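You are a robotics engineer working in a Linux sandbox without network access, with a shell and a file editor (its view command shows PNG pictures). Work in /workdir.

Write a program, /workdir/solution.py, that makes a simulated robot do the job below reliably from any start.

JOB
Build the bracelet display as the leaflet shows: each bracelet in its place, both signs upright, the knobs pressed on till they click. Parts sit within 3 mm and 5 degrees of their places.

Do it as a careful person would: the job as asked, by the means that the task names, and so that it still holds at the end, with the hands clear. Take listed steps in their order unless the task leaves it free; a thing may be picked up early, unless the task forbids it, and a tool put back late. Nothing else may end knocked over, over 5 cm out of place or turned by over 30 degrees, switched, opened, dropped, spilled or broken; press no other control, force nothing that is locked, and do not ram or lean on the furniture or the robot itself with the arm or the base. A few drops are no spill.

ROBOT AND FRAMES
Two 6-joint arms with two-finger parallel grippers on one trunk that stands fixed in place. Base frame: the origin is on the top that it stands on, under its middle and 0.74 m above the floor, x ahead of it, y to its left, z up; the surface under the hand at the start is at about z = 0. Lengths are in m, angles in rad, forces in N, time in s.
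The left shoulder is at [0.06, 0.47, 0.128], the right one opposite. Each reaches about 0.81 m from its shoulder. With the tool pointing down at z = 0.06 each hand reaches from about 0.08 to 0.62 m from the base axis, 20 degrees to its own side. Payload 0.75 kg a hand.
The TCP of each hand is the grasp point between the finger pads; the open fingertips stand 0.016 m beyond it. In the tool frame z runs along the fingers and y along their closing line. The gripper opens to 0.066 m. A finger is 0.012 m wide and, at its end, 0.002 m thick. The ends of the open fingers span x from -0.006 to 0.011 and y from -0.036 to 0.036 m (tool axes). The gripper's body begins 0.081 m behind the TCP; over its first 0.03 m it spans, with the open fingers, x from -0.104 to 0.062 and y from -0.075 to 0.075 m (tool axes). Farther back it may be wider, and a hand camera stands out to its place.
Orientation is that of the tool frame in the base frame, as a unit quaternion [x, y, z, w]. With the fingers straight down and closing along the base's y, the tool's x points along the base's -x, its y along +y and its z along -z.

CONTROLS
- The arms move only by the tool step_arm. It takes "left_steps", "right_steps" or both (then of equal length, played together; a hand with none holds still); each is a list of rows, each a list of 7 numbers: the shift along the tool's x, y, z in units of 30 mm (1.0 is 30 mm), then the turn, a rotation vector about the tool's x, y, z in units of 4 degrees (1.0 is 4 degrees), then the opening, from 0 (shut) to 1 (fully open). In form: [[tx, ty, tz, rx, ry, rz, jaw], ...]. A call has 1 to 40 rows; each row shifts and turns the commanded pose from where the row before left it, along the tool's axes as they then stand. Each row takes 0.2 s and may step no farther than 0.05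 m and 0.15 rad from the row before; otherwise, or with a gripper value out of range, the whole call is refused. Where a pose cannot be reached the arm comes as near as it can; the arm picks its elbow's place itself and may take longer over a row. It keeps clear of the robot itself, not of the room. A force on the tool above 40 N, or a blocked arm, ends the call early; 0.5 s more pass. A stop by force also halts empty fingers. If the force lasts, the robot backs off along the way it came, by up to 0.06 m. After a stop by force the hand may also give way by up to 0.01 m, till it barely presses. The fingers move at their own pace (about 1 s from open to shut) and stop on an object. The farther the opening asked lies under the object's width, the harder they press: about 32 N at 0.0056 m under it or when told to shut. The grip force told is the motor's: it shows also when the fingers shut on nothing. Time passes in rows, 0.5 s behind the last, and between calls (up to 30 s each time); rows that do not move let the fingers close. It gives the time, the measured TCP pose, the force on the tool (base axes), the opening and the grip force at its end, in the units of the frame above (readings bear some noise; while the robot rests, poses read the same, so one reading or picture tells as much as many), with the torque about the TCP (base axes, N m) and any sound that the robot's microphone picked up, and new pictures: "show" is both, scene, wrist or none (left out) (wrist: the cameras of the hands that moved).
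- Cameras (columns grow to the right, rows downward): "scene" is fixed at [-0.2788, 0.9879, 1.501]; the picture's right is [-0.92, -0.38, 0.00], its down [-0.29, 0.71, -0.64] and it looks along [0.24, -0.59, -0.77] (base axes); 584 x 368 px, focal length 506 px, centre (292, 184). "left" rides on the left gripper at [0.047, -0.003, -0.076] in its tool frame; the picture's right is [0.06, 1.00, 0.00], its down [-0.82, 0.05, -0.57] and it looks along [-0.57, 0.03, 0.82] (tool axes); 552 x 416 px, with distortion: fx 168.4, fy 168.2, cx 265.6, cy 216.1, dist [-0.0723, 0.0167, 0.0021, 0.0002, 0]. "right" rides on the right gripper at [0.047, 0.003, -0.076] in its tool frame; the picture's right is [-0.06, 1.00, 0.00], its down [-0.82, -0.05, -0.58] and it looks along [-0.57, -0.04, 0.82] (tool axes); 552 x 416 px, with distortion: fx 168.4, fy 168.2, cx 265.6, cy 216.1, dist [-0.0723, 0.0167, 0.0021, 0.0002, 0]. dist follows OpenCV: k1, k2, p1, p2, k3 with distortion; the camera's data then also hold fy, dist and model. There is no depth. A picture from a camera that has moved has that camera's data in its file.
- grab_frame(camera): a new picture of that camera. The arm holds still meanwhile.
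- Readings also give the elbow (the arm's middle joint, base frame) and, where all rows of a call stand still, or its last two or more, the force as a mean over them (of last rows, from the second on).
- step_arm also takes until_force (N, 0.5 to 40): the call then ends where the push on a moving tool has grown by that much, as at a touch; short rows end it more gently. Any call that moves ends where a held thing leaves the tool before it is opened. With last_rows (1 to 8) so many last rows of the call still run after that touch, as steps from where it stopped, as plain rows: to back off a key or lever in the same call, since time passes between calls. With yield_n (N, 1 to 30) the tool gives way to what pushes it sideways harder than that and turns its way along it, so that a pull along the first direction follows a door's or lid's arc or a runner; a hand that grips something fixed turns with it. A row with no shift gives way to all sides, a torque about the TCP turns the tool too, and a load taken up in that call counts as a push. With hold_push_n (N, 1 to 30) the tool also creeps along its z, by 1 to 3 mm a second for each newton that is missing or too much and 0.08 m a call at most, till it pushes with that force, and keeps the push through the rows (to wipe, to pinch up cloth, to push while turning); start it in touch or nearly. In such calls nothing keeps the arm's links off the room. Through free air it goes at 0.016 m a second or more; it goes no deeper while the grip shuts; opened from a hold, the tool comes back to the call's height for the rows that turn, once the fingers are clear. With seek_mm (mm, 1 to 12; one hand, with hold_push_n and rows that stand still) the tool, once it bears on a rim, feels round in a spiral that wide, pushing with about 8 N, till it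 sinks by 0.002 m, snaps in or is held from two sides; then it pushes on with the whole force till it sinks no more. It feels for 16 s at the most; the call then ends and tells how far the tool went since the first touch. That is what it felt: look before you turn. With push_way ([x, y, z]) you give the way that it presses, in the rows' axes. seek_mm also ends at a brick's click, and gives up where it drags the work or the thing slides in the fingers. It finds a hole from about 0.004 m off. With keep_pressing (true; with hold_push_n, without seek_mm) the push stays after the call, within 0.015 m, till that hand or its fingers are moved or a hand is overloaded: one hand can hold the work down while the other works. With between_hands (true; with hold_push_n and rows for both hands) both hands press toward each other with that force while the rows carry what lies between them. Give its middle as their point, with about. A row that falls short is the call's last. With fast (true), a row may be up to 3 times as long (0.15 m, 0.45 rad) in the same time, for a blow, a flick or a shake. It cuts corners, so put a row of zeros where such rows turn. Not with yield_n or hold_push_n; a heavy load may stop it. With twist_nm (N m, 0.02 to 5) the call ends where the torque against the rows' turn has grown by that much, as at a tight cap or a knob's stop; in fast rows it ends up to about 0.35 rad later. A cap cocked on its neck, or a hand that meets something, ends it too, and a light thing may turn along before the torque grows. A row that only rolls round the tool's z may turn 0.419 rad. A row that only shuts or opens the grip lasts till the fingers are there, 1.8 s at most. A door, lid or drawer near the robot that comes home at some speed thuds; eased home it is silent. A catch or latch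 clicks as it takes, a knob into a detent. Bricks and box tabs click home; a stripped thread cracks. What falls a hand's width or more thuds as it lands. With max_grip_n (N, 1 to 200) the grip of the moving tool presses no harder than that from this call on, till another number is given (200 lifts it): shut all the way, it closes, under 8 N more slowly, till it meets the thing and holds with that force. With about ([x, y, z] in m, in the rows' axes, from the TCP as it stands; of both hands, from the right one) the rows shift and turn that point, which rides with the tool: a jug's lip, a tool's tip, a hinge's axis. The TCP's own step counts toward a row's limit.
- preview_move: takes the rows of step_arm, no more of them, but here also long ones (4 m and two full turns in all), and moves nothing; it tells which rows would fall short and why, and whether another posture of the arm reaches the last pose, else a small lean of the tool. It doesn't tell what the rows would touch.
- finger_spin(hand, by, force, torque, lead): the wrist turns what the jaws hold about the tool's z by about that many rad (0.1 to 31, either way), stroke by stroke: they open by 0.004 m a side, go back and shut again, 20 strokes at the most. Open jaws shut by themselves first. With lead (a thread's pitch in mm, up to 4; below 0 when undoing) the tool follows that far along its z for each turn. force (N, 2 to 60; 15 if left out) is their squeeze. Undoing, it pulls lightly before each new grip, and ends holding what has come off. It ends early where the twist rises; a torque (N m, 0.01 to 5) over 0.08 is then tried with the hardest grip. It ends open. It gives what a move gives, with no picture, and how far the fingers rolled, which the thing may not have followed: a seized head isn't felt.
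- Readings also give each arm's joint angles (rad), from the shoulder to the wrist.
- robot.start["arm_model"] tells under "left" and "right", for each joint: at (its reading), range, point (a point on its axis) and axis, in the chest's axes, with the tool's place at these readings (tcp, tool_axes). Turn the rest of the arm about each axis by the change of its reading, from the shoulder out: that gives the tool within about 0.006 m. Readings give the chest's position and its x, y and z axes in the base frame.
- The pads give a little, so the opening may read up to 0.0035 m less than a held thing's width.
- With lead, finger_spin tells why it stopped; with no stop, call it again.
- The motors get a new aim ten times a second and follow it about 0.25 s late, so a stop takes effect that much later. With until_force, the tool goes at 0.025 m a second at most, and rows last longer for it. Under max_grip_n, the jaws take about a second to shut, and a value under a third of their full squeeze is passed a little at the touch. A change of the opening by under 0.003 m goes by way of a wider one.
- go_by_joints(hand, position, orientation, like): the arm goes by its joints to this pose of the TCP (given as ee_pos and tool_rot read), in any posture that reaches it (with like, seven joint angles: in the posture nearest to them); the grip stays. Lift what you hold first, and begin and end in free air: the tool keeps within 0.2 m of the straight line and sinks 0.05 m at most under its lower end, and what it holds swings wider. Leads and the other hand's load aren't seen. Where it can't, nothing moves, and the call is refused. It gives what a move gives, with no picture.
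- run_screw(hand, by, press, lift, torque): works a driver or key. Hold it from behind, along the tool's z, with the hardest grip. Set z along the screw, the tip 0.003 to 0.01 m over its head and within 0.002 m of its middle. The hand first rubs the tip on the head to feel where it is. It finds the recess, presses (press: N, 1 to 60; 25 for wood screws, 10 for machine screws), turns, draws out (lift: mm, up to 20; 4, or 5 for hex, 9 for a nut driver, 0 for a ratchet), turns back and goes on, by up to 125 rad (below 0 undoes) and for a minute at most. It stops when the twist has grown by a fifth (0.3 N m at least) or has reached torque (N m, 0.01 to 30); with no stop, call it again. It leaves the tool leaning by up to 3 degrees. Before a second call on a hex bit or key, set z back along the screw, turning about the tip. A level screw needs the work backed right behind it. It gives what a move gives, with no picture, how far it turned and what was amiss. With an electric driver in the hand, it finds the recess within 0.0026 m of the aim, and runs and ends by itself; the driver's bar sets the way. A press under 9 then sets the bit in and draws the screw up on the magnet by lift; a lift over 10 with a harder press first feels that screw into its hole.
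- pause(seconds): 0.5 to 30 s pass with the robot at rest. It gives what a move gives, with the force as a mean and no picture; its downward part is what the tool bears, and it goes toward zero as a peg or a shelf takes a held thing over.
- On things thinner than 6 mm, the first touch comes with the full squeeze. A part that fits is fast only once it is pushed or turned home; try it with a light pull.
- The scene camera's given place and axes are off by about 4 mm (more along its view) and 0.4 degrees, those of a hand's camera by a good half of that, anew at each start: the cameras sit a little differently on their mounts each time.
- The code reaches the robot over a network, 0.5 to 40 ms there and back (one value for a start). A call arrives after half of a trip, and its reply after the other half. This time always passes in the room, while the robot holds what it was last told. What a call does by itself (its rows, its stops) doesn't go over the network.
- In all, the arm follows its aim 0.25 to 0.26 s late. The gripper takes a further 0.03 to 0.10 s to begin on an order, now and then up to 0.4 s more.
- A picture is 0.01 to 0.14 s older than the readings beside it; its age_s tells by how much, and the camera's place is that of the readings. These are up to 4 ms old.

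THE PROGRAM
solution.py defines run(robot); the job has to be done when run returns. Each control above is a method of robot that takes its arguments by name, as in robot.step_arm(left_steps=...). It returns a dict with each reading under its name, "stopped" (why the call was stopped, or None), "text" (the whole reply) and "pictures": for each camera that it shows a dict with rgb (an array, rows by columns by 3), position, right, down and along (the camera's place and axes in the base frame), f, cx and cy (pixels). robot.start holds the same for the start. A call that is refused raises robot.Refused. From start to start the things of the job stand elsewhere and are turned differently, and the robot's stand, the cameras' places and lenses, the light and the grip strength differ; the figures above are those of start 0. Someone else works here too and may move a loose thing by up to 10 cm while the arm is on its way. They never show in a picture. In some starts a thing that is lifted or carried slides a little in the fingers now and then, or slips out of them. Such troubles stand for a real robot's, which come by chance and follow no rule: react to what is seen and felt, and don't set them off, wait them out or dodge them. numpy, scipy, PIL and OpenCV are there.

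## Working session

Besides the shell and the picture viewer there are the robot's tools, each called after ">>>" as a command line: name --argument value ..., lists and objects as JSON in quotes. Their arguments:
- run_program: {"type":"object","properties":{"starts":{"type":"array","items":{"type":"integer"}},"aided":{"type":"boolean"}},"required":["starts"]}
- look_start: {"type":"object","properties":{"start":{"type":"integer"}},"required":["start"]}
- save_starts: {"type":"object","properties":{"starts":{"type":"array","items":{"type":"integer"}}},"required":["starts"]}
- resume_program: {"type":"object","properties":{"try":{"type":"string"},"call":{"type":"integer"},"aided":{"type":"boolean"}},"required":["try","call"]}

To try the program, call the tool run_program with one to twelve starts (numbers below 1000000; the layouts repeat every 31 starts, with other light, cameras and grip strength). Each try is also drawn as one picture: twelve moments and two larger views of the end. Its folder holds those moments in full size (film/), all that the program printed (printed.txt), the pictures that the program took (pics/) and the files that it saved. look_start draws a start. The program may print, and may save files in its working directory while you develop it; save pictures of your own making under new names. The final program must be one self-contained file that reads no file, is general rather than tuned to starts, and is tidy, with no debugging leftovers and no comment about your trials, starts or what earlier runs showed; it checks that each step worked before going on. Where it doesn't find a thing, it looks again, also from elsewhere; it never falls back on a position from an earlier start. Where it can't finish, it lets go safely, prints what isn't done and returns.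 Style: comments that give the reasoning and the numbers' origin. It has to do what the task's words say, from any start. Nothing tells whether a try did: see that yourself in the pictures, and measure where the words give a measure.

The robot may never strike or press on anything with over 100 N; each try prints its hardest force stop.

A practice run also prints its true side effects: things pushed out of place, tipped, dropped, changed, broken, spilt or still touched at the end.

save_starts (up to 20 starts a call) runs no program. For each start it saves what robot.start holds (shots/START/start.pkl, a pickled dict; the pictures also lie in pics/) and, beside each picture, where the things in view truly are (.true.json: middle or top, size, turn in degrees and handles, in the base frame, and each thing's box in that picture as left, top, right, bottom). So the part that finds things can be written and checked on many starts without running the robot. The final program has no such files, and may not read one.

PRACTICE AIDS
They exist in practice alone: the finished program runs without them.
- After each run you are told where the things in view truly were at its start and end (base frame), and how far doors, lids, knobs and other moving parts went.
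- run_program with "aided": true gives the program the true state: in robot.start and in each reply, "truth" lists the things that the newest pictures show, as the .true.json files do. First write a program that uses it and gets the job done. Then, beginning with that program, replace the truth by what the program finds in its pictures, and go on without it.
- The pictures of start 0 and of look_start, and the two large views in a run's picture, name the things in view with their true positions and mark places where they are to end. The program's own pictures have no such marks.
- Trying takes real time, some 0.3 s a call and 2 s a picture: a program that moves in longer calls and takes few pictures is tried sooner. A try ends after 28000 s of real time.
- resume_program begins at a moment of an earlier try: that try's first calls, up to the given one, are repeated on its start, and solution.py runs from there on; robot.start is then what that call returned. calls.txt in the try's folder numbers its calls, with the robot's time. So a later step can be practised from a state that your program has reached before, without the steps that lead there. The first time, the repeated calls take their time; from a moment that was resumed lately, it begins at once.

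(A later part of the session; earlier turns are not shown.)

>>> run_program --starts '[270,271,272,273,274,275,276,277,278,279,280,281]'

```text
start 270: the program ran to its end; ended at 798 s after 659 calls; force stops 0; side effects: none; picture: runs/050_start270/film.png
truly, at the start (base frame, m): display base middle [0.372, -0.08, 0.022], turned -89.0 degrees; display roll middle [0.333, 0.212, 0.049], turned -69.0 degrees; display roll middle [0.238, -0.403, 0.049], turned -21.0 degrees; purple bracelet middle [0.397, -0.439, 0.009], turned 147.0 degrees; teal bracelet middle [0.087, -0.092, 0.009], turned -173.0 degrees; pink bracelet middle [0.446, -0.325, 0.009], turned 156.0 degrees; yellow bracelet middle [0.519, 0.179, 0.009], turned 63.0 degrees; white bracelet middle [0.224, 0.116, 0.009], turned -39.0 degrees; grey bracelet middle [0.336, -0.274, 0.009], turned 8.0 degrees; top bar middle [0.257, -0.047, 0.015], turned -75.0 degrees; header sign middle [0.203, -0.267, 0.035], turned -99.0 degrees; price sign middle [0.144, -0.257, 0.03], turned -99.0 degrees; brass knob middle [0.484, -0.014, 0.011], turned -40.0 degrees; brass knob middle [0.231, 0.24, 0.011], turned -109.0 degrees; bar rest middle [0.23, -0.092, 0.006], turned -76.0 degrees; hand crank middle [0.404, 0.32, 0.031], turned -180.0 degrees
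truly, at the end (base frame, m): display base middle [0.372, -0.08, 0.022], turned -89.0 degrees; display roll middle [0.385, -0.018, 0.071], turned -51.0 degrees; display roll middle [0.387, -0.142, 0.071], turned 55.0 degrees; purple bracelet middle [0.381, -0.019, 0.031], turned -153.0 degrees; teal bracelet middle [0.384, -0.141, 0.031], turned 156.0 degrees; pink bracelet middle [0.382, -0.018, 0.049], turned -180.0 degrees; yellow bracelet middle [0.383, -0.142, 0.049], turned -179.0 degrees; white bracelet middle [0.383, -0.017, 0.067], turned 156.0 degrees; grey bracelet middle [0.384, -0.143, 0.067], turned -153.0 degrees; top bar middle [0.386, -0.08, 0.11], turned -89.0 degrees; header sign middle [0.386, -0.081, 0.135], turned 92.0 degrees; price sign middle [0.327, -0.081, 0.042], turned 91.0 degrees; brass knob middle [0.387, -0.142, 0.121], turned -44.0 degrees; brass knob middle [0.385, -0.018, 0.121], turned -3.0 degrees; cover plate middle [0.26, 0.397, 0.013], turned -90.0 degrees; cord hook middle [0.39, 0.475, 0.029], turned -90.0 degrees
The display is built.

start 271: the program ran to its end; ended at 752 s after 622 calls; force stops 0; side effects: none; picture: runs/050_start271/film.png
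truly, at the start (base frame, m): display base middle [0.337, -0.079, 0.022], turned -91.0 degrees; display roll middle [0.145, 0.225, 0.049], turned -14.0 degrees; display roll middle [0.449, -0.099, 0.049], turned 163.0 degrees; purple bracelet middle [0.091, -0.234, 0.009], turned -25.0 degrees; teal bracelet middle [0.22, 0.035, 0.009], turned 0.0 degrees; pink bracelet middle [0.449, -0.266, 0.009], turned 21.0 degrees; yellow bracelet middle [0.407, 0.114, 0.009], turned 65.0 degrees; white bracelet middle [0.284, 0.144, 0.009], turned -6.0 degrees; grey bracelet middle [0.387, -0.438, 0.009], turned 59.0 degrees; top bar middle [0.13, -0.093, 0.01], turned -85.0 degrees; header sign middle [0.291, -0.371, 0.035], turned -117.0 degrees; price sign middle [0.238, -0.344, 0.03], turned -117.0 degrees; brass knob middle [0.147, 0.079, 0.011], turned 151.0 degrees; brass knob middle [0.215, 0.15, 0.011], turned 28.0 degrees; sign holder middle [0.264, -0.358, 0.01], turned -117.0 degrees; hand crank middle [0.404, 0.32, 0.031], turned -180.0 degrees
truly, at the end (base frame, m): display base middle [0.334, -0.081, 0.022], turned -91.0 degrees; display roll middle [0.348, -0.019, 0.071], turned 29.0 degrees; display roll middle [0.347, -0.143, 0.071], turned 175.0 degrees; purple bracelet middle [0.346, -0.021, 0.031], turned -156.0 degrees; teal bracelet middle [0.345, -0.14, 0.031], turned 155.0 degrees; pink bracelet middle [0.347, -0.019, 0.049], turned 179.0 degrees; yellow bracelet middle [0.345, -0.143, 0.049], turned 180.0 degrees; white bracelet middle [0.345, -0.017, 0.067], turned 154.0 degrees; grey bracelet middle [0.344, -0.144, 0.067], turned -155.0 degrees; top bar middle [0.347, -0.081, 0.11], turned 89.0 degrees; header sign middle [0.347, -0.081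, 0.135], turned 89.0 degrees; price sign middle [0.29, -0.079, 0.042], turned 89.0 degrees; brass knob middle [0.347, -0.143, 0.121], turned 154.0 degrees; brass knob middle [0.348, -0.019, 0.121], turned 87.0 degrees; cover plate middle [0.26, 0.397, 0.013], turned -90.0 degrees; sign holder middle [0.263, -0.358, 0.01], turned -117.0 degrees
The display is built.

start 272: the program ran to its end; ended at 759 s after 627 calls; force stops 0; side effects: none; picture: runs/050_start272/film.png
truly, at the start (base frame, m): display base middle [0.315, -0.097, 0.022], turned -90.0 degrees; display roll middle [0.479, 0.04, 0.049], turned 23.0 degrees; display roll middle [0.247, -0.416, 0.049], turned -122.0 degrees; purple bracelet middle [0.136, -0.253, 0.009], turned 69.0 degrees; teal bracelet middle [0.167, 0.121, 0.009], turned -130.0 degrees; pink bracelet middle [0.468, -0.272, 0.009], turned -101.0 degrees; yellow bracelet middle [0.49, 0.199, 0.009], turned -19.0 degrees; white bracelet middle [0.371, 0.115, 0.009], turned 47.0 degrees; grey bracelet middle [0.363, -0.427, 0.009], turned 92.0 degrees; top bar middle [0.12, -0.08, 0.017], turned 120.0 degrees; header sign middle [0.326, -0.299, 0.035], turned -72.0 degrees; price sign middle [0.269, -0.318, 0.03], turned -72.0 degrees; brass knob middle [0.458, -0.049, 0.011], turned 64.0 degrees; brass knob middle [0.171, 0.204, 0.011], turned -90.0 degrees; sign holder middle [0.298, -0.308, 0.01], turned -72.0 degrees; bar rest middle [0.185, -0.082, 0.006], turned -98.0 degrees
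truly, at the end (base frame, m): display base middle [0.315, -0.097, 0.022], turned -90.0 degrees; display roll middle [0.329, -0.035, 0.071], turned -36.0 degrees; display roll middle [0.329, -0.159, 0.071], turned -132.0 degrees; purple bracelet middle [0.327, -0.037, 0.031], turned -154.0 degrees; teal bracelet middle [0.326, -0.157, 0.031], turned 154.0 degrees; pink bracelet middle [0.326, -0.036, 0.049], turned -180.0 degrees; yellow bracelet middle [0.327, -0.159, 0.049], turned -180.0 degrees; white bracelet middle [0.326, -0.034, 0.067], turned 155.0 degrees; grey bracelet middle [0.326, -0.16, 0.067], turned -154.0 degrees; top bar middle [0.328, -0.097, 0.11], turned 90.0 degrees; header sign middle [0.328, -0.098, 0.135], turned 90.0 degrees; price sign middle [0.271, -0.097, 0.042], turned 90.0 degrees; brass knob middle [0.329, -0.159, 0.121], turned 64.0 degrees; brass knob middle [0.329, -0.035, 0.121], turned 4.0 degrees; cover plate middle [0.26, 0.397, 0.013], turned -90.0 degrees; cord hook middle [0.39, 0.425, 0.029], turned -90.0 degrees
The display is built.

start 273: the program ran to its end; ended at 966 s after 839 calls; force stops 0; side effects: none; picture: runs/050_start273/film.png
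truly, at the start (base frame, m): display base middle [0.355, -0.104, 0.022], turned -92.0 degrees; display roll middle [0.389, 0.237, 0.049], turned -72.0 degrees; display roll middle [0.573, -0.401, 0.049], turned 162.0 degrees; purple bracelet middle [0.134, -0.233, 0.009], turned 158.0 degrees; teal bracelet middle [0.058, 0.104, 0.009], turned -166.0 degrees; pink bracelet middle [0.474, -0.196, 0.009], turned -75.0 degrees; yellow bracelet middle [0.394, 0.094, 0.009], turned 26.0 degrees; white bracelet middle [0.236, 0.094, 0.009], turned -88.0 degrees; grey bracelet middle [0.417, -0.362, 0.009], turned -61.0 degrees; top bar middle [0.162, -0.028, 0.017], turned -38.0 degrees; header sign middle [0.259, -0.397, 0.035], turned -107.0 degrees; price sign middle [0.202, -0.379, 0.03], turned -107.0 degrees; brass knob middle [0.406, 0.177, 0.011], turned 163.0 degrees; brass knob middle [0.309, 0.265, 0.011], turned 133.0 degrees; bar rest middle [0.174, -0.021, 0.006], turned -89.0 degrees; hand crank middle [0.404, 0.32, 0.031], turned -180.0 degrees
truly, at the end (base frame, m): display base middle [0.356, -0.104, 0.022], turned -92.0 degrees; display roll middle [0.372, -0.042, 0.071], turned -51.0 degrees; display roll middle [0.368, -0.166, 0.071], turned 167.0 degrees; purple bracelet middle [0.37, -0.044, 0.031], turned -157.0 degrees; teal bracelet middle [0.365, -0.165, 0.031], turned 153.0 degrees; pink bracelet middle [0.369, -0.042, 0.049], turned 178.0 degrees; yellow bracelet middle [0.366, -0.165, 0.049], turned 178.0 degrees; white bracelet middle [0.369, -0.041, 0.067], turned 153.0 degrees; grey bracelet middle [0.366, -0.167, 0.067], turned -157.0 degrees; top bar middle [0.37, -0.105, 0.11], turned -92.0 degrees; header sign middle [0.37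, -0.105, 0.135], turned 88.0 degrees; price sign middle [0.312, -0.103, 0.042], turned 88.0 degrees; brass knob middle [0.368, -0.166, 0.121], turned -168.0 degrees; brass knob middle [0.372, -0.042, 0.121], turned -110.0 degrees; cover plate middle [0.26, 0.397, 0.013], turned -90.0 degrees; sign holder middle [0.231, -0.389, 0.01], turned -106.0 degrees
The display is built.

start 274: the program ran to its end; ended at 837 s after 728 calls; force stops 0; side effects: none; picture: runs/050_start274/film.png
truly, at the start (base frame, m): display base middle [0.342, -0.091, 0.022], turned -91.0 degrees; display roll middle [0.43, 0.079, 0.049], turned -123.0 degrees; display roll middle [0.197, -0.266, 0.049], turned 164.0 degrees; purple bracelet middle [0.091, -0.24, 0.009], turned -144.0 degrees; teal bracelet middle [0.099, 0.238, 0.009], turned -139.0 degrees; pink bracelet middle [0.476, -0.301, 0.009], turned -3.0 degrees; yellow bracelet middle [0.507, 0.231, 0.009], turned 61.0 degrees; white bracelet middle [0.039, 0.107, 0.009], turned -100.0 degrees; grey bracelet middle [0.278, -0.288, 0.009], turned -78.0 degrees; top bar middle [0.125, -0.058, 0.01], turned -127.0 degrees; header sign middle [0.37, -0.396, 0.035], turned -85.0 degrees; price sign middle [0.31, -0.402, 0.03], turned -85.0 degrees; brass knob middle [0.244, 0.158, 0.011], turned -65.0 degrees; brass knob middle [0.374, 0.224, 0.011], turned -49.0 degrees; bar rest middle [0.167, -0.082, 0.006], turned -116.0 degrees; hand crank middle [0.404, 0.32, 0.031], turned -180.0 degrees
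truly, at the end (base frame, m): display base middle [0.343, -0.091, 0.022], turned -91.0 degrees; display roll middle [0.357, -0.029, 0.071], turned -124.0 degrees; display roll middle [0.356, -0.153, 0.071], turned 167.0 degrees; purple bracelet middle [0.355, -0.031, 0.031], turned -155.0 degrees; teal bracelet middle [0.353, -0.152, 0.031], turned 154.0 degrees; pink bracelet middle [0.354, -0.029, 0.049], turned 179.0 degrees; yellow bracelet middle [0.353, -0.153, 0.049], turned 179.0 degrees; white bracelet middle [0.354, -0.028, 0.067], turned 154.0 degrees; grey bracelet middle [0.354, -0.154, 0.067], turned -156.0 degrees; top bar middle [0.356, -0.09, 0.11], turned 90.0 degrees; header sign middle [0.356, -0.09, 0.135], turned 89.0 degrees; price sign middle [0.299, -0.091, 0.042], turned 90.0 degrees; brass knob middle [0.356, -0.153, 0.121], turned -49.0 degrees; brass knob middle [0.357, -0.029, 0.121], turned -10.0 degrees; cover plate middle [0.26, 0.397, 0.013], turned -90.0 degrees; sign holder middle [0.342, -0.399, 0.01], turned -85.0 degrees
The display is built.

start 275: the program ran to its end; ended at 977 s after 801 calls; force stops 0; side effects: none; picture: runs/050_start275/film.png
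truly, at the start (base frame, m): display base middle [0.355, -0.027, 0.022], turned 85.0 degrees; display roll middle [0.265, 0.197, 0.049], turned -77.0 degrees; display roll middle [0.238, -0.188, 0.049], turned 147.0 degrees; purple bracelet middle [0.128, -0.215, 0.009], turned 21.0 degrees; teal bracelet middle [0.169, 0.138, 0.009], turned 115.0 degrees; pink bracelet middle [0.379, -0.334, 0.009], turned -8.0 degrees; yellow bracelet middle [0.571, 0.184, 0.009], turned 1.0 degrees; white bracelet middle [0.401, 0.206, 0.009], turned -178.0 degrees; grey bracelet middle [0.52, -0.345, 0.009], turned 5.0 degrees; top bar middle [0.129, -0.024, 0.01], turned -44.0 degrees; header sign middle [0.221, -0.366, 0.035], turned -72.0 degrees; price sign middle [0.165, -0.385, 0.03], turned -72.0 degrees; brass knob middle [0.494, -0.082, 0.011], turned -77.0 degrees; brass knob middle [0.474, 0.079, 0.011], turned 158.0 degrees; bar rest middle [0.224, -0.069, 0.006], turned -71.0 degrees; hand crank middle [0.404, 0.32, 0.031], turned -180.0 degrees
truly, at the end (base frame, m): display base middle [0.355, -0.027, 0.022], turned 85.0 degrees; display roll middle [0.346, 0.036, 0.071], turned 148.0 degrees; display roll middle [0.335, -0.088, 0.071], turned -43.0 degrees; purple bracelet middle [0.338, -0.087, 0.031], turned 20.0 degrees; teal bracelet middle [0.349, 0.033, 0.031], turned -30.0 degrees; pink bracelet middle [0.339, -0.088, 0.049], turned -5.0 degrees; yellow bracelet middle [0.349, 0.036, 0.049], turned -5.0 degrees; white bracelet middle [0.337, -0.089, 0.067], turned -30.0 degrees; grey bracelet middle [0.35, 0.036, 0.067], turned 20.0 degrees; top bar middle [0.34, -0.026, 0.11], turned -95.0 degrees; header sign middle [0.34, -0.027, 0.135],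 turned -95.0 degrees; price sign middle [0.397, -0.032, 0.042], turned 85.0 degrees; brass knob middle [0.335, -0.088, 0.121], turned -58.0 degrees; brass knob middle [0.346, 0.036, 0.121], turned 146.0 degrees; cover plate middle [0.26, 0.397, 0.013], turned -90.0 degrees; sign holder middle [0.191, -0.377, 0.01], turned -71.0 degrees
price sign: it isn't in the fingers
price sign: it isn't where it was
price sign: it isn't where it was
price sign: it isn't in the fingers
price sign: it isn't where it was
price sign: it isn't where it was
price sign: the fingers are held up
price sign: the fingers are held up
price sign: no clear view of it
The display is built.

start 276: the program ran to its end; ended at 965 s after 779 calls; force stops 0; side effects: none; picture: runs/050_start276/film.png
truly, at the start (base frame, m): display base middle [0.334, -0.179, 0.022], turned -93.0 degrees; display roll middle [0.295, 0.154, 0.049], turned -35.0 degrees; display roll middle [0.277, -0.496, 0.049], turned -148.0 degrees; purple bracelet middle [0.53, -0.486, 0.009], turned 21.0 degrees; teal bracelet middle [0.189, 0.004, 0.009], turned 108.0 degrees; pink bracelet middle [0.473, -0.263, 0.009], turned -81.0 degrees; yellow bracelet middle [0.471, 0.04, 0.009], turned -159.0 degrees; white bracelet middle [0.333, 0.04, 0.009], turned 95.0 degrees; grey bracelet middle [0.387, -0.395, 0.009], turned 13.0 degrees; top bar middle [0.133, -0.198, 0.01], turned 101.0 degrees; header sign middle [0.177, -0.375, 0.035], turned -120.0 degrees; price sign middle [0.125, -0.345, 0.03], turned -120.0 degrees; brass knob middle [0.24, 0.099, 0.011], turned -110.0 degrees; brass knob middle [0.233, -0.067, 0.011], turned 1.0 degrees; bar rest middle [0.21, -0.18, 0.006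], turned -90.0 degrees; hand crank middle [0.404, 0.22, 0.031], turned -180.0 degrees
truly, at the end (base frame, m): display base middle [0.334, -0.179, 0.022], turned -93.0 degrees; display roll middle [0.345, -0.241, 0.071], turned -28.0 degrees; display roll middle [0.351, -0.118, 0.071], turned -153.0 degrees; purple bracelet middle [0.351, -0.117, 0.031], turned -158.0 degrees; teal bracelet middle [0.341, -0.24, 0.031], turned 152.0 degrees; pink bracelet middle [0.351, -0.116, 0.049], turned 176.0 degrees; yellow bracelet middle [0.342, -0.243, 0.049], turned 177.0 degrees; white bracelet middle [0.35, -0.117, 0.067], turned 152.0 degrees; grey bracelet middle [0.342, -0.243, 0.067], turned -158.0 degrees; top bar middle [0.348, -0.179, 0.11], turned 87.0 degrees; header sign middle [0.348, -0.18, 0.135], turned 87.0 degrees; price sign middle [0.29, -0.177, 0.042], turned 87.0 degrees; brass knob middle [0.351, -0.118, 0.121], turned -116.0 degrees; brass knob middle [0.345, -0.241, 0.121], turned -171.0 degrees; cord hook middle [0.39, 0.375, 0.029], turned -90.0 degrees; sign holder middle [0.152, -0.361, 0.01], turned -120.0 degrees
brass knob: stopped in row 26 (right hand): the held thing left the tool; the commanded pose is now the measured one
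brass knob: it isn't where it was
brass knob: stopped in row 4 (left hand): the held thing left the tool; the commanded pose is now the measured one
The display is built.

start 277: the program ran to its end; ended at 766 s after 644 calls; force stops 0; side effects: none; picture: runs/050_start277/film.png
truly, at the start (base frame, m): display base middle [0.37, -0.079, 0.022], turned -89.0 degrees; display roll middle [0.22, 0.206, 0.049], turned 88.0 degrees; display roll middle [0.368, -0.479, 0.049], turned -40.0 degrees; purple bracelet middle [0.232, -0.227, 0.009], turned -58.0 degrees; teal bracelet middle [0.136, 0.092, 0.009], turned -72.0 degrees; pink bracelet middle [0.379, -0.29, 0.009], turned 44.0 degrees; yellow bracelet middle [0.413, 0.114, 0.009], turned -6.0 degrees; white bracelet middle [0.313, 0.167, 0.009], turned -22.0 degrees; grey bracelet middle [0.112, -0.26, 0.009], turned -9.0 degrees; top bar middle [0.162, -0.033, 0.013], turned -2.0 degrees; header sign middle [0.29, -0.36, 0.035], turned -90.0 degrees; price sign middle [0.23, -0.36, 0.03], turned -90.0 degrees; brass knob middle [0.221, 0.049, 0.011], turned -174.0 degrees; brass knob middle [0.06, 0.056, 0.011], turned -9.0 degrees; sign holder middle [0.26, -0.36, 0.01], turned -90.0 degrees; bar rest middle [0.202, -0.046, 0.006], turned -78.0 degrees
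truly, at the end (base frame, m): display base middle [0.37, -0.08, 0.022], turned -89.0 degrees; display roll middle [0.383, -0.017, 0.071], turned 133.0 degrees; display roll middle [0.385, -0.141, 0.071], turned -38.0 degrees; purple bracelet middle [0.38, -0.02, 0.031], turned -153.0 degrees; teal bracelet middle [0.381, -0.14, 0.031], turned 156.0 degrees; pink bracelet middle [0.379, -0.017, 0.049], turned -179.0 degrees; yellow bracelet middle [0.383, -0.14, 0.049], turned -179.0 degrees; white bracelet middle [0.38, -0.016, 0.067], turned 156.0 degrees; grey bracelet middle [0.382, -0.142, 0.067], turned -154.0 degrees; top bar middle [0.384, -0.079, 0.11], turned -89.0 degrees; header sign middle [0.384, -0.078, 0.135], turned 91.0 degrees; price sign middle [0.326, -0.079, 0.042], turned 91.0 degrees; brass knob middle [0.385, -0.141, 0.121], turned -173.0 degrees; brass knob middle [0.383, -0.017, 0.121], turned 51.0 degrees; cover plate middle [0.26, 0.397, 0.013], turned -90.0 degrees; sign holder middle [0.259, -0.36, 0.01], turned -90.0 degrees
The display is built.

start 278: the program ran to its end; ended at 808 s after 678 calls; force stops 0; side effects: none; picture: runs/050_start278/film.png
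truly, at the start (base frame, m): display base middle [0.376, -0.086, 0.022], turned -99.0 degrees; display roll middle [0.433, 0.259, 0.049], turned -14.0 degrees; display roll middle [0.21, -0.426, 0.049], turned 80.0 degrees; purple bracelet middle [0.097, -0.331, 0.009], turned -69.0 degrees; teal bracelet middle [0.133, -0.013, 0.009], turned 178.0 degrees; pink bracelet middle [0.349, -0.299, 0.009], turned 171.0 degrees; yellow bracelet middle [0.434, 0.132, 0.009], turned 111.0 degrees; white bracelet middle [0.255, 0.217, 0.009], turned -83.0 degrees; grey bracelet middle [0.583, -0.424, 0.009], turned -164.0 degrees; top bar middle [0.219, -0.103, 0.022], turned 80.0 degrees; header sign middle [0.262, -0.313, 0.035], turned -92.0 degrees; price sign middle [0.203, -0.31, 0.03], turned -92.0 degrees; brass knob middle [0.084, 0.053, 0.011], turned 141.0 degrees; brass knob middle [0.358, 0.106, 0.011], turned 61.0 degrees; leaflet middle [0.608, -0.017, 0.133], turned -92.0 degrees; bar rest middle [0.232, -0.141, 0.006], turned -70.0 degrees
truly, at the end (base frame, m): display base middle [0.376, -0.086, 0.022], turned -99.0 degrees; display roll middle [0.4, -0.027, 0.071], turned -8.0 degrees; display roll middle [0.379, -0.15, 0.071], turned -108.0 degrees; purple bracelet middle [0.396, -0.028, 0.031], turned -164.0 degrees; teal bracelet middle [0.377, -0.148, 0.031], turned 146.0 degrees; pink bracelet middle [0.397, -0.027, 0.049], turned 171.0 degrees; yellow bracelet middle [0.377, -0.15, 0.049], turned 171.0 degrees; white bracelet middle [0.398, -0.027, 0.067], turned 145.0 degrees; grey bracelet middle [0.377, -0.151, 0.067], turned -164.0 degrees; top bar middle [0.39, -0.088, 0.11], turned -99.0 degrees; header sign middle [0.39, -0.088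, 0.135], turned 81.0 degrees; price sign middle [0.333, -0.078, 0.042], turned 80.0 degrees; brass knob middle [0.379, -0.15, 0.121], turned 44.0 degrees; brass knob middle [0.4, -0.027, 0.121], turned 99.0 degrees; cover plate middle [0.26, 0.397, 0.013], turned -90.0 degrees; cord hook middle [0.39, 0.475, 0.029], turned -90.0 degrees
The display is built.

start 279: the program ran to its end; ended at 971 s after 797 calls; force stops 0; side effects: none; picture: runs/050_start279/film.png
truly, at the start (base frame, m): display base middle [0.36, -0.08, 0.022], turned -90.0 degrees; display roll middle [0.28, 0.149, 0.049], turned 65.0 degrees; display roll middle [0.48, -0.207, 0.049], turned -15.0 degrees; purple bracelet middle [0.018, -0.137, 0.009], turned -16.0 degrees; teal bracelet middle [0.471, 0.236, 0.009], turned -14.0 degrees; pink bracelet middle [0.482, -0.449, 0.009], turned 26.0 degrees; yellow bracelet middle [0.455, 0.115, 0.009], turned -117.0 degrees; white bracelet middle [0.174, 0.138, 0.009], turned -90.0 degrees; grey bracelet middle [0.36, -0.271, 0.009], turned 23.0 degrees; top bar middle [0.2, -0.119, 0.019], turned 149.0 degrees; header sign middle [0.211, -0.382, 0.035], turned -115.0 degrees; price sign middle [0.156, -0.357, 0.03], turned -115.0 degrees; brass knob middle [0.354, 0.223, 0.011], turned -119.0 degrees; brass knob middle [0.237, 0.022, 0.011], turned 61.0 degrees; hand crank middle [0.404, 0.32, 0.031], turned -180.0 degrees; bar rest middle [0.193, -0.1, 0.006], turned -78.0 degrees
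truly, at the end (base frame, m): display base middle [0.36, -0.08, 0.022], turned -90.0 degrees; display roll middle [0.374, -0.018, 0.071], turned 94.0 degrees; display roll middle [0.374, -0.142, 0.071], turned -11.0 degrees; purple bracelet middle [0.371, -0.019, 0.031], turned -155.0 degrees; teal bracelet middle [0.372, -0.141, 0.031], turned 155.0 degrees; pink bracelet middle [0.372, -0.018, 0.049], turned -180.0 degrees; yellow bracelet middle [0.371, -0.142, 0.049], turned -180.0 degrees; white bracelet middle [0.372, -0.018, 0.067], turned 155.0 degrees; grey bracelet middle [0.373, -0.142, 0.067], turned -155.0 degrees; top bar middle [0.374, -0.079, 0.11], turned 90.0 degrees; header sign middle [0.374, -0.08, 0.135], turned 90.0 degrees; price sign middle [0.316, -0.081, 0.042], turned 90.0 degrees; brass knob middle [0.374, -0.018, 0.121], turned -43.0 degrees; brass knob middle [0.374, -0.142, 0.121], turned 92.0 degrees; cover plate middle [0.26, 0.397, 0.013], turned -90.0 degrees; cord hook middle [0.39, 0.475, 0.029], turned -90.0 degrees
teal bracelet: it has been moved
teal bracelet: it isn't where it was
The display is built.

start 280: the program ran to its end; ended at 874 s after 736 calls; force stops 0; side effects: none; picture: runs/050_start280/film.png
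truly, at the start (base frame, m): display base middle [0.36, -0.08, 0.022], turned -90.0 degrees; display roll middle [0.331, 0.099, 0.049], turned -128.0 degrees; display roll middle [0.395, -0.488, 0.049], turned -115.0 degrees; purple bracelet middle [0.204, -0.208, 0.009], turned 177.0 degrees; teal bracelet middle [0.152, 0.125, 0.009], turned 76.0 degrees; pink bracelet middle [0.312, -0.274, 0.009], turned 80.0 degrees; yellow bracelet middle [0.363, 0.236, 0.009], turned -69.0 degrees; white bracelet middle [0.464, 0.107, 0.009], turned -1.0 degrees; grey bracelet middle [0.262, -0.474, 0.009], turned -71.0 degrees; top bar middle [0.162, -0.035, 0.02], turned 94.0 degrees; header sign middle [0.197, -0.332, 0.035], turned -113.0 degrees; price sign middle [0.142, -0.309, 0.03], turned -113.0 degrees; brass knob middle [0.522, 0.169, 0.011], turned 114.0 degrees; brass knob middle [0.468, 0.032, 0.011], turned 40.0 degrees; hand crank middle [0.404, 0.32, 0.031], turned -180.0 degrees; bar rest middle [0.196, -0.089, 0.006], turned -66.0 degrees
truly, at the end (base frame, m): display base middle [0.36, -0.08, 0.022], turned -90.0 degrees; display roll middle [0.374, -0.018, 0.071], turned -118.0 degrees; display roll middle [0.373, -0.142, 0.071], turned -110.0 degrees; purple bracelet middle [0.371, -0.02, 0.031], turned -155.0 degrees; teal bracelet middle [0.371, -0.141, 0.031], turned 154.0 degrees; pink bracelet middle [0.371, -0.019, 0.049], turned 180.0 degrees; yellow bracelet middle [0.37, -0.143, 0.049], turned 180.0 degrees; white bracelet middle [0.371, -0.017, 0.067], turned 155.0 degrees; grey bracelet middle [0.371, -0.144, 0.067], turned -155.0 degrees; top bar middle [0.373, -0.08, 0.11], turned -90.0 degrees; header sign middle [0.373, -0.08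, 0.135], turned 90.0 degrees; price sign middle [0.316, -0.079, 0.042], turned 90.0 degrees; brass knob middle [0.374, -0.018, 0.121], turned 38.0 degrees; brass knob middle [0.373, -0.142, 0.121], turned 65.0 degrees; cover plate middle [0.26, 0.397, 0.013], turned -90.0 degrees; cord hook middle [0.39, 0.475, 0.029], turned -90.0 degrees
The display is built.

start 281: the program ran to its end; ended at 786 s after 643 calls; force stops 0; side effects: none; picture: runs/050_start281/film.png
truly, at the start (base frame, m): display base middle [0.36, -0.08, 0.022], turned -90.0 degrees; display roll middle [0.366, 0.209, 0.049], turned 172.0 degrees; display roll middle [0.475, -0.104, 0.049], turned 64.0 degrees; purple bracelet middle [0.074, -0.25, 0.009], turned 64.0 degrees; teal bracelet middle [0.17, 0.088, 0.009], turned 51.0 degrees; pink bracelet middle [0.187, -0.211, 0.009], turned -85.0 degrees; yellow bracelet middle [0.499, 0.211, 0.009], turned -175.0 degrees; white bracelet middle [0.422, 0.104, 0.009], turned -105.0 degrees; grey bracelet middle [0.34, -0.269, 0.009], turned 3.0 degrees; top bar middle [0.15, -0.103, 0.019], turned -17.0 degrees; header sign middle [0.27, -0.388, 0.035], turned -102.0 degrees; price sign middle [0.212, -0.376, 0.03], turned -102.0 degrees; brass knob middle [0.305, 0.244, 0.011], turned -178.0 degrees; brass knob middle [0.192, 0.194, 0.011], turned 84.0 degrees; bar rest middle [0.184, -0.059, 0.006], turned -69.0 degrees; hand crank middle [0.404, 0.32, 0.031], turned -180.0 degrees
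truly, at the end (base frame, m): display base middle [0.36, -0.08, 0.022], turned -90.0 degrees; display roll middle [0.374, -0.018, 0.071], turned -177.0 degrees; display roll middle [0.374, -0.141, 0.071], turned 64.0 degrees; purple bracelet middle [0.371, -0.019, 0.031], turned -154.0 degrees; teal bracelet middle [0.371, -0.14, 0.031], turned 155.0 degrees; pink bracelet middle [0.371, -0.018, 0.049], turned 180.0 degrees; yellow bracelet middle [0.37, -0.142, 0.049], turned 180.0 degrees; white bracelet middle [0.371, -0.017, 0.067], turned 155.0 degrees; grey bracelet middle [0.371, -0.143, 0.067], turned -155.0 degrees; top bar middle [0.373, -0.079, 0.11], turned -90.0 degrees; header sign middle [0.374, -0.078, 0.135], turned 90.0 degrees; price sign middle [0.316, -0.08, 0.042], turned 90.0 degrees; brass knob middle [0.374, -0.018, 0.122], turned -72.0 degrees; brass knob middle [0.374, -0.141, 0.121], turned 89.0 degrees; sign holder middle [0.241, -0.382, 0.01], turned -102.0 degrees; cover plate middle [0.26, 0.397, 0.013], turned -90.0 degrees
brass knob: it doesn't go into its place
The display is built.
```

```bash
cd /workdir && python3 dev/judge.py <<'EOF'
270|372 -80 -89|385 -18 387 -142|381 -19 -153 384 -141 156 382 -18 -180 383 -142 -179 383 -17 156 384 -143 -153|386 -80|386 -81 135 92|327 -81 42 91
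271|334 -81 -91|348 -19 347 -143|346 -21 -156 345 -140 155 347 -19 179 345 -143 180 345 -17 154 344 -144 -155|347 -81|347 -81 135 89|290 -79 42 89
272|315 -97 -90|329 -35 329 -159|327 -37 -154 326 -157 154 326 -36 -180 327 -159 -180 326 -34 155 326 -160 -154|328 -97|328 -98 135 90|271 -97 42 90
273|356 -104 -92|372 -42 368 -166|370 -44 -157 365 -165 153 369 -42 178 366 -165 178 369 -41 153 366 -167 -157|370 -105|370 -105 135 88|312 -103 42 88
274|343 -91 -91|357 -29 356 -153|355 -31 -155 353 -152 154 354 -29 179 353 -153 179 354 -28 154 354 -154 -156|356 -90|356 -90 135 89|299 -91 42 90
275|355 -27 85|346 36 335 -88|338 -87 20 349 33 -30 339 -88 -5 349 36 -5 337 -89 -30 350 36 20|340 -26|340 -27 135 -95|397 -32 42 85
276|334 -179 -93|345 -241 351 -118|351 -117 -158 341 -240 152 351 -116 176 342 -243 177 350 -117 152 342 -243 -158|348 -179|348 -180 135 87|290 -177 42 87
277|370 -80 -89|383 -17 385 -141|380 -20 -153 381 -140 156 379 -17 -179 383 -140 -179 380 -16 156 382 -142 -154|384 -79|384 -78 135 91|326 -79 42 91
278|376 -86 -99|400 -27 379 -150|396 -28 -164 377 -148 146 397 -27 171 377 -150 171 398 -27 145 377 -151 -164|390 -88|390 -88 135 81|333 -78 42 80
279|360 -80 -90|374 -18 374 -142|371 -19 -155 372 -141 155 372 -18 -180 371 -142 -180 372 -18 155 373 -142 -155|374 -79|374 -80 135 90|316 -81 42 90
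280|360 -80 -90|374 -18 373 -142|371 -20 -155 371 -141 154 371 -19 180 370 -143 180 371 -17 155 371 -144 -155|373 -80|373 -80 135 90|316 -79 42 90
281|360 -80 -90|374 -18 374 -141|371 -19 -154 371 -140 155 371 -18 180 370 -142 180 371 -17 155 371 -143 -155|373 -79|374 -78 135 90|316 -80 42 90
EOF
ls runs/050_start281 runs/050_start281/film; ls runs/050_start281/pics | wc -l; head -5 runs/050_start281/calls.txt; grep -n -i -E 'snap|click|heard' runs/050_start281/calls.txt | head
```

```text
270 ok   rings 1.3/1 0.5/0 0.1/-1 1.0/0 0.9/0 0.4/1 | rolls,bar,head,price 0.2/0 0.3/0 0.2/0 1.2/1 0.6/0
271 ok   rings 0.7/0 2.0/1 1.5/0 1.0/1 1.2/0 0.5/1 | rolls,bar,head,price 1.1/0 0.2/0 1.0/0 1.0/0 1.3/0
272 ok   rings 1.0/1 0.7/-1 1.0/0 1.0/0 0.4/0 0.4/1 | rolls,bar,head,price 0.0/0 0.0/0 1.0/0 1.4/0 0.5/0
273 ok   rings 0.9/0 0.3/0 0.2/0 1.6/0 0.4/0 0.9/0 | rolls,bar,head,price 0.5/0 0.5/0 0.5/0 0.5/0 0.7/0
274 ok   rings 0.6/1 0.3/0 0.5/0 0.1/0 0.9/0 0.9/0 | rolls,bar,head,price 1.1/0 0.2/0 1.6/0 1.6/0 0.9/1
275 ok   rings 0.3/0 1.5/0 0.7/0 0.3/0 1.0/0 1.4/0 | rolls,bar,head,price 0.8/0 0.5/0 1.1/0 1.6/0 2.6/0
276 FAIL rings 3.4/0 1.2/0 3.3/-1 1.8/0 1.6/0 0.6/0 | rolls,bar,head,price 0.3/0 0.7/0 0.7/0 0.3/0 0.5/0
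277 ok   rings 1.3/1 1.3/0 1.1/0 1.7/0 0.3/0 0.8/0 | rolls,bar,head,price 0.8/0 0.8/0 0.8/0 1.8/0 1.8/0
278 ok   rings 0.9/0 0.1/0 0.5/0 0.9/0 1.9/-1 0.6/0 | rolls,bar,head,price 0.5/0 1.3/0 0.3/0 0.3/0 1.4/-1
279 ok   rings 0.4/0 0.8/0 1.0/0 0.0/0 1.5/0 2.1/0 | rolls,bar,head,price 0.0/0 0.0/0 1.0/0 0.0/0 1.1/0
280 ok   rings 0.8/0 0.4/-1 1.0/0 1.1/0 0.4/0 0.8/0 | rolls,bar,head,price 0.0/0 1.0/0 1.0/0 1.0/0 1.1/0
281 ok   rings 0.4/1 0.4/0 0.0/0 1.1/0 0.4/0 0.4/0 | rolls,bar,head,price 0.0/0 1.0/0 1.4/0 2.0/0 0.5/0
runs/050_start281:
calls.txt
film
film.png
pics
printed.txt
solution.py

runs/050_start281/film:
00_0s.png
01_27s.png
02_74s.png
03_105s.png
04_150s.png
05_186s.png
06_259s.png
07_322s.png
08_445s.png
09_549s.png
10_713s.png
11_786s.png
270
1 0.9 s go_by_joints
2 3.9 s step_arm
3 4.6 s go_by_joints
4 6.4 s step_arm
5 6.4 s grab_frame
```

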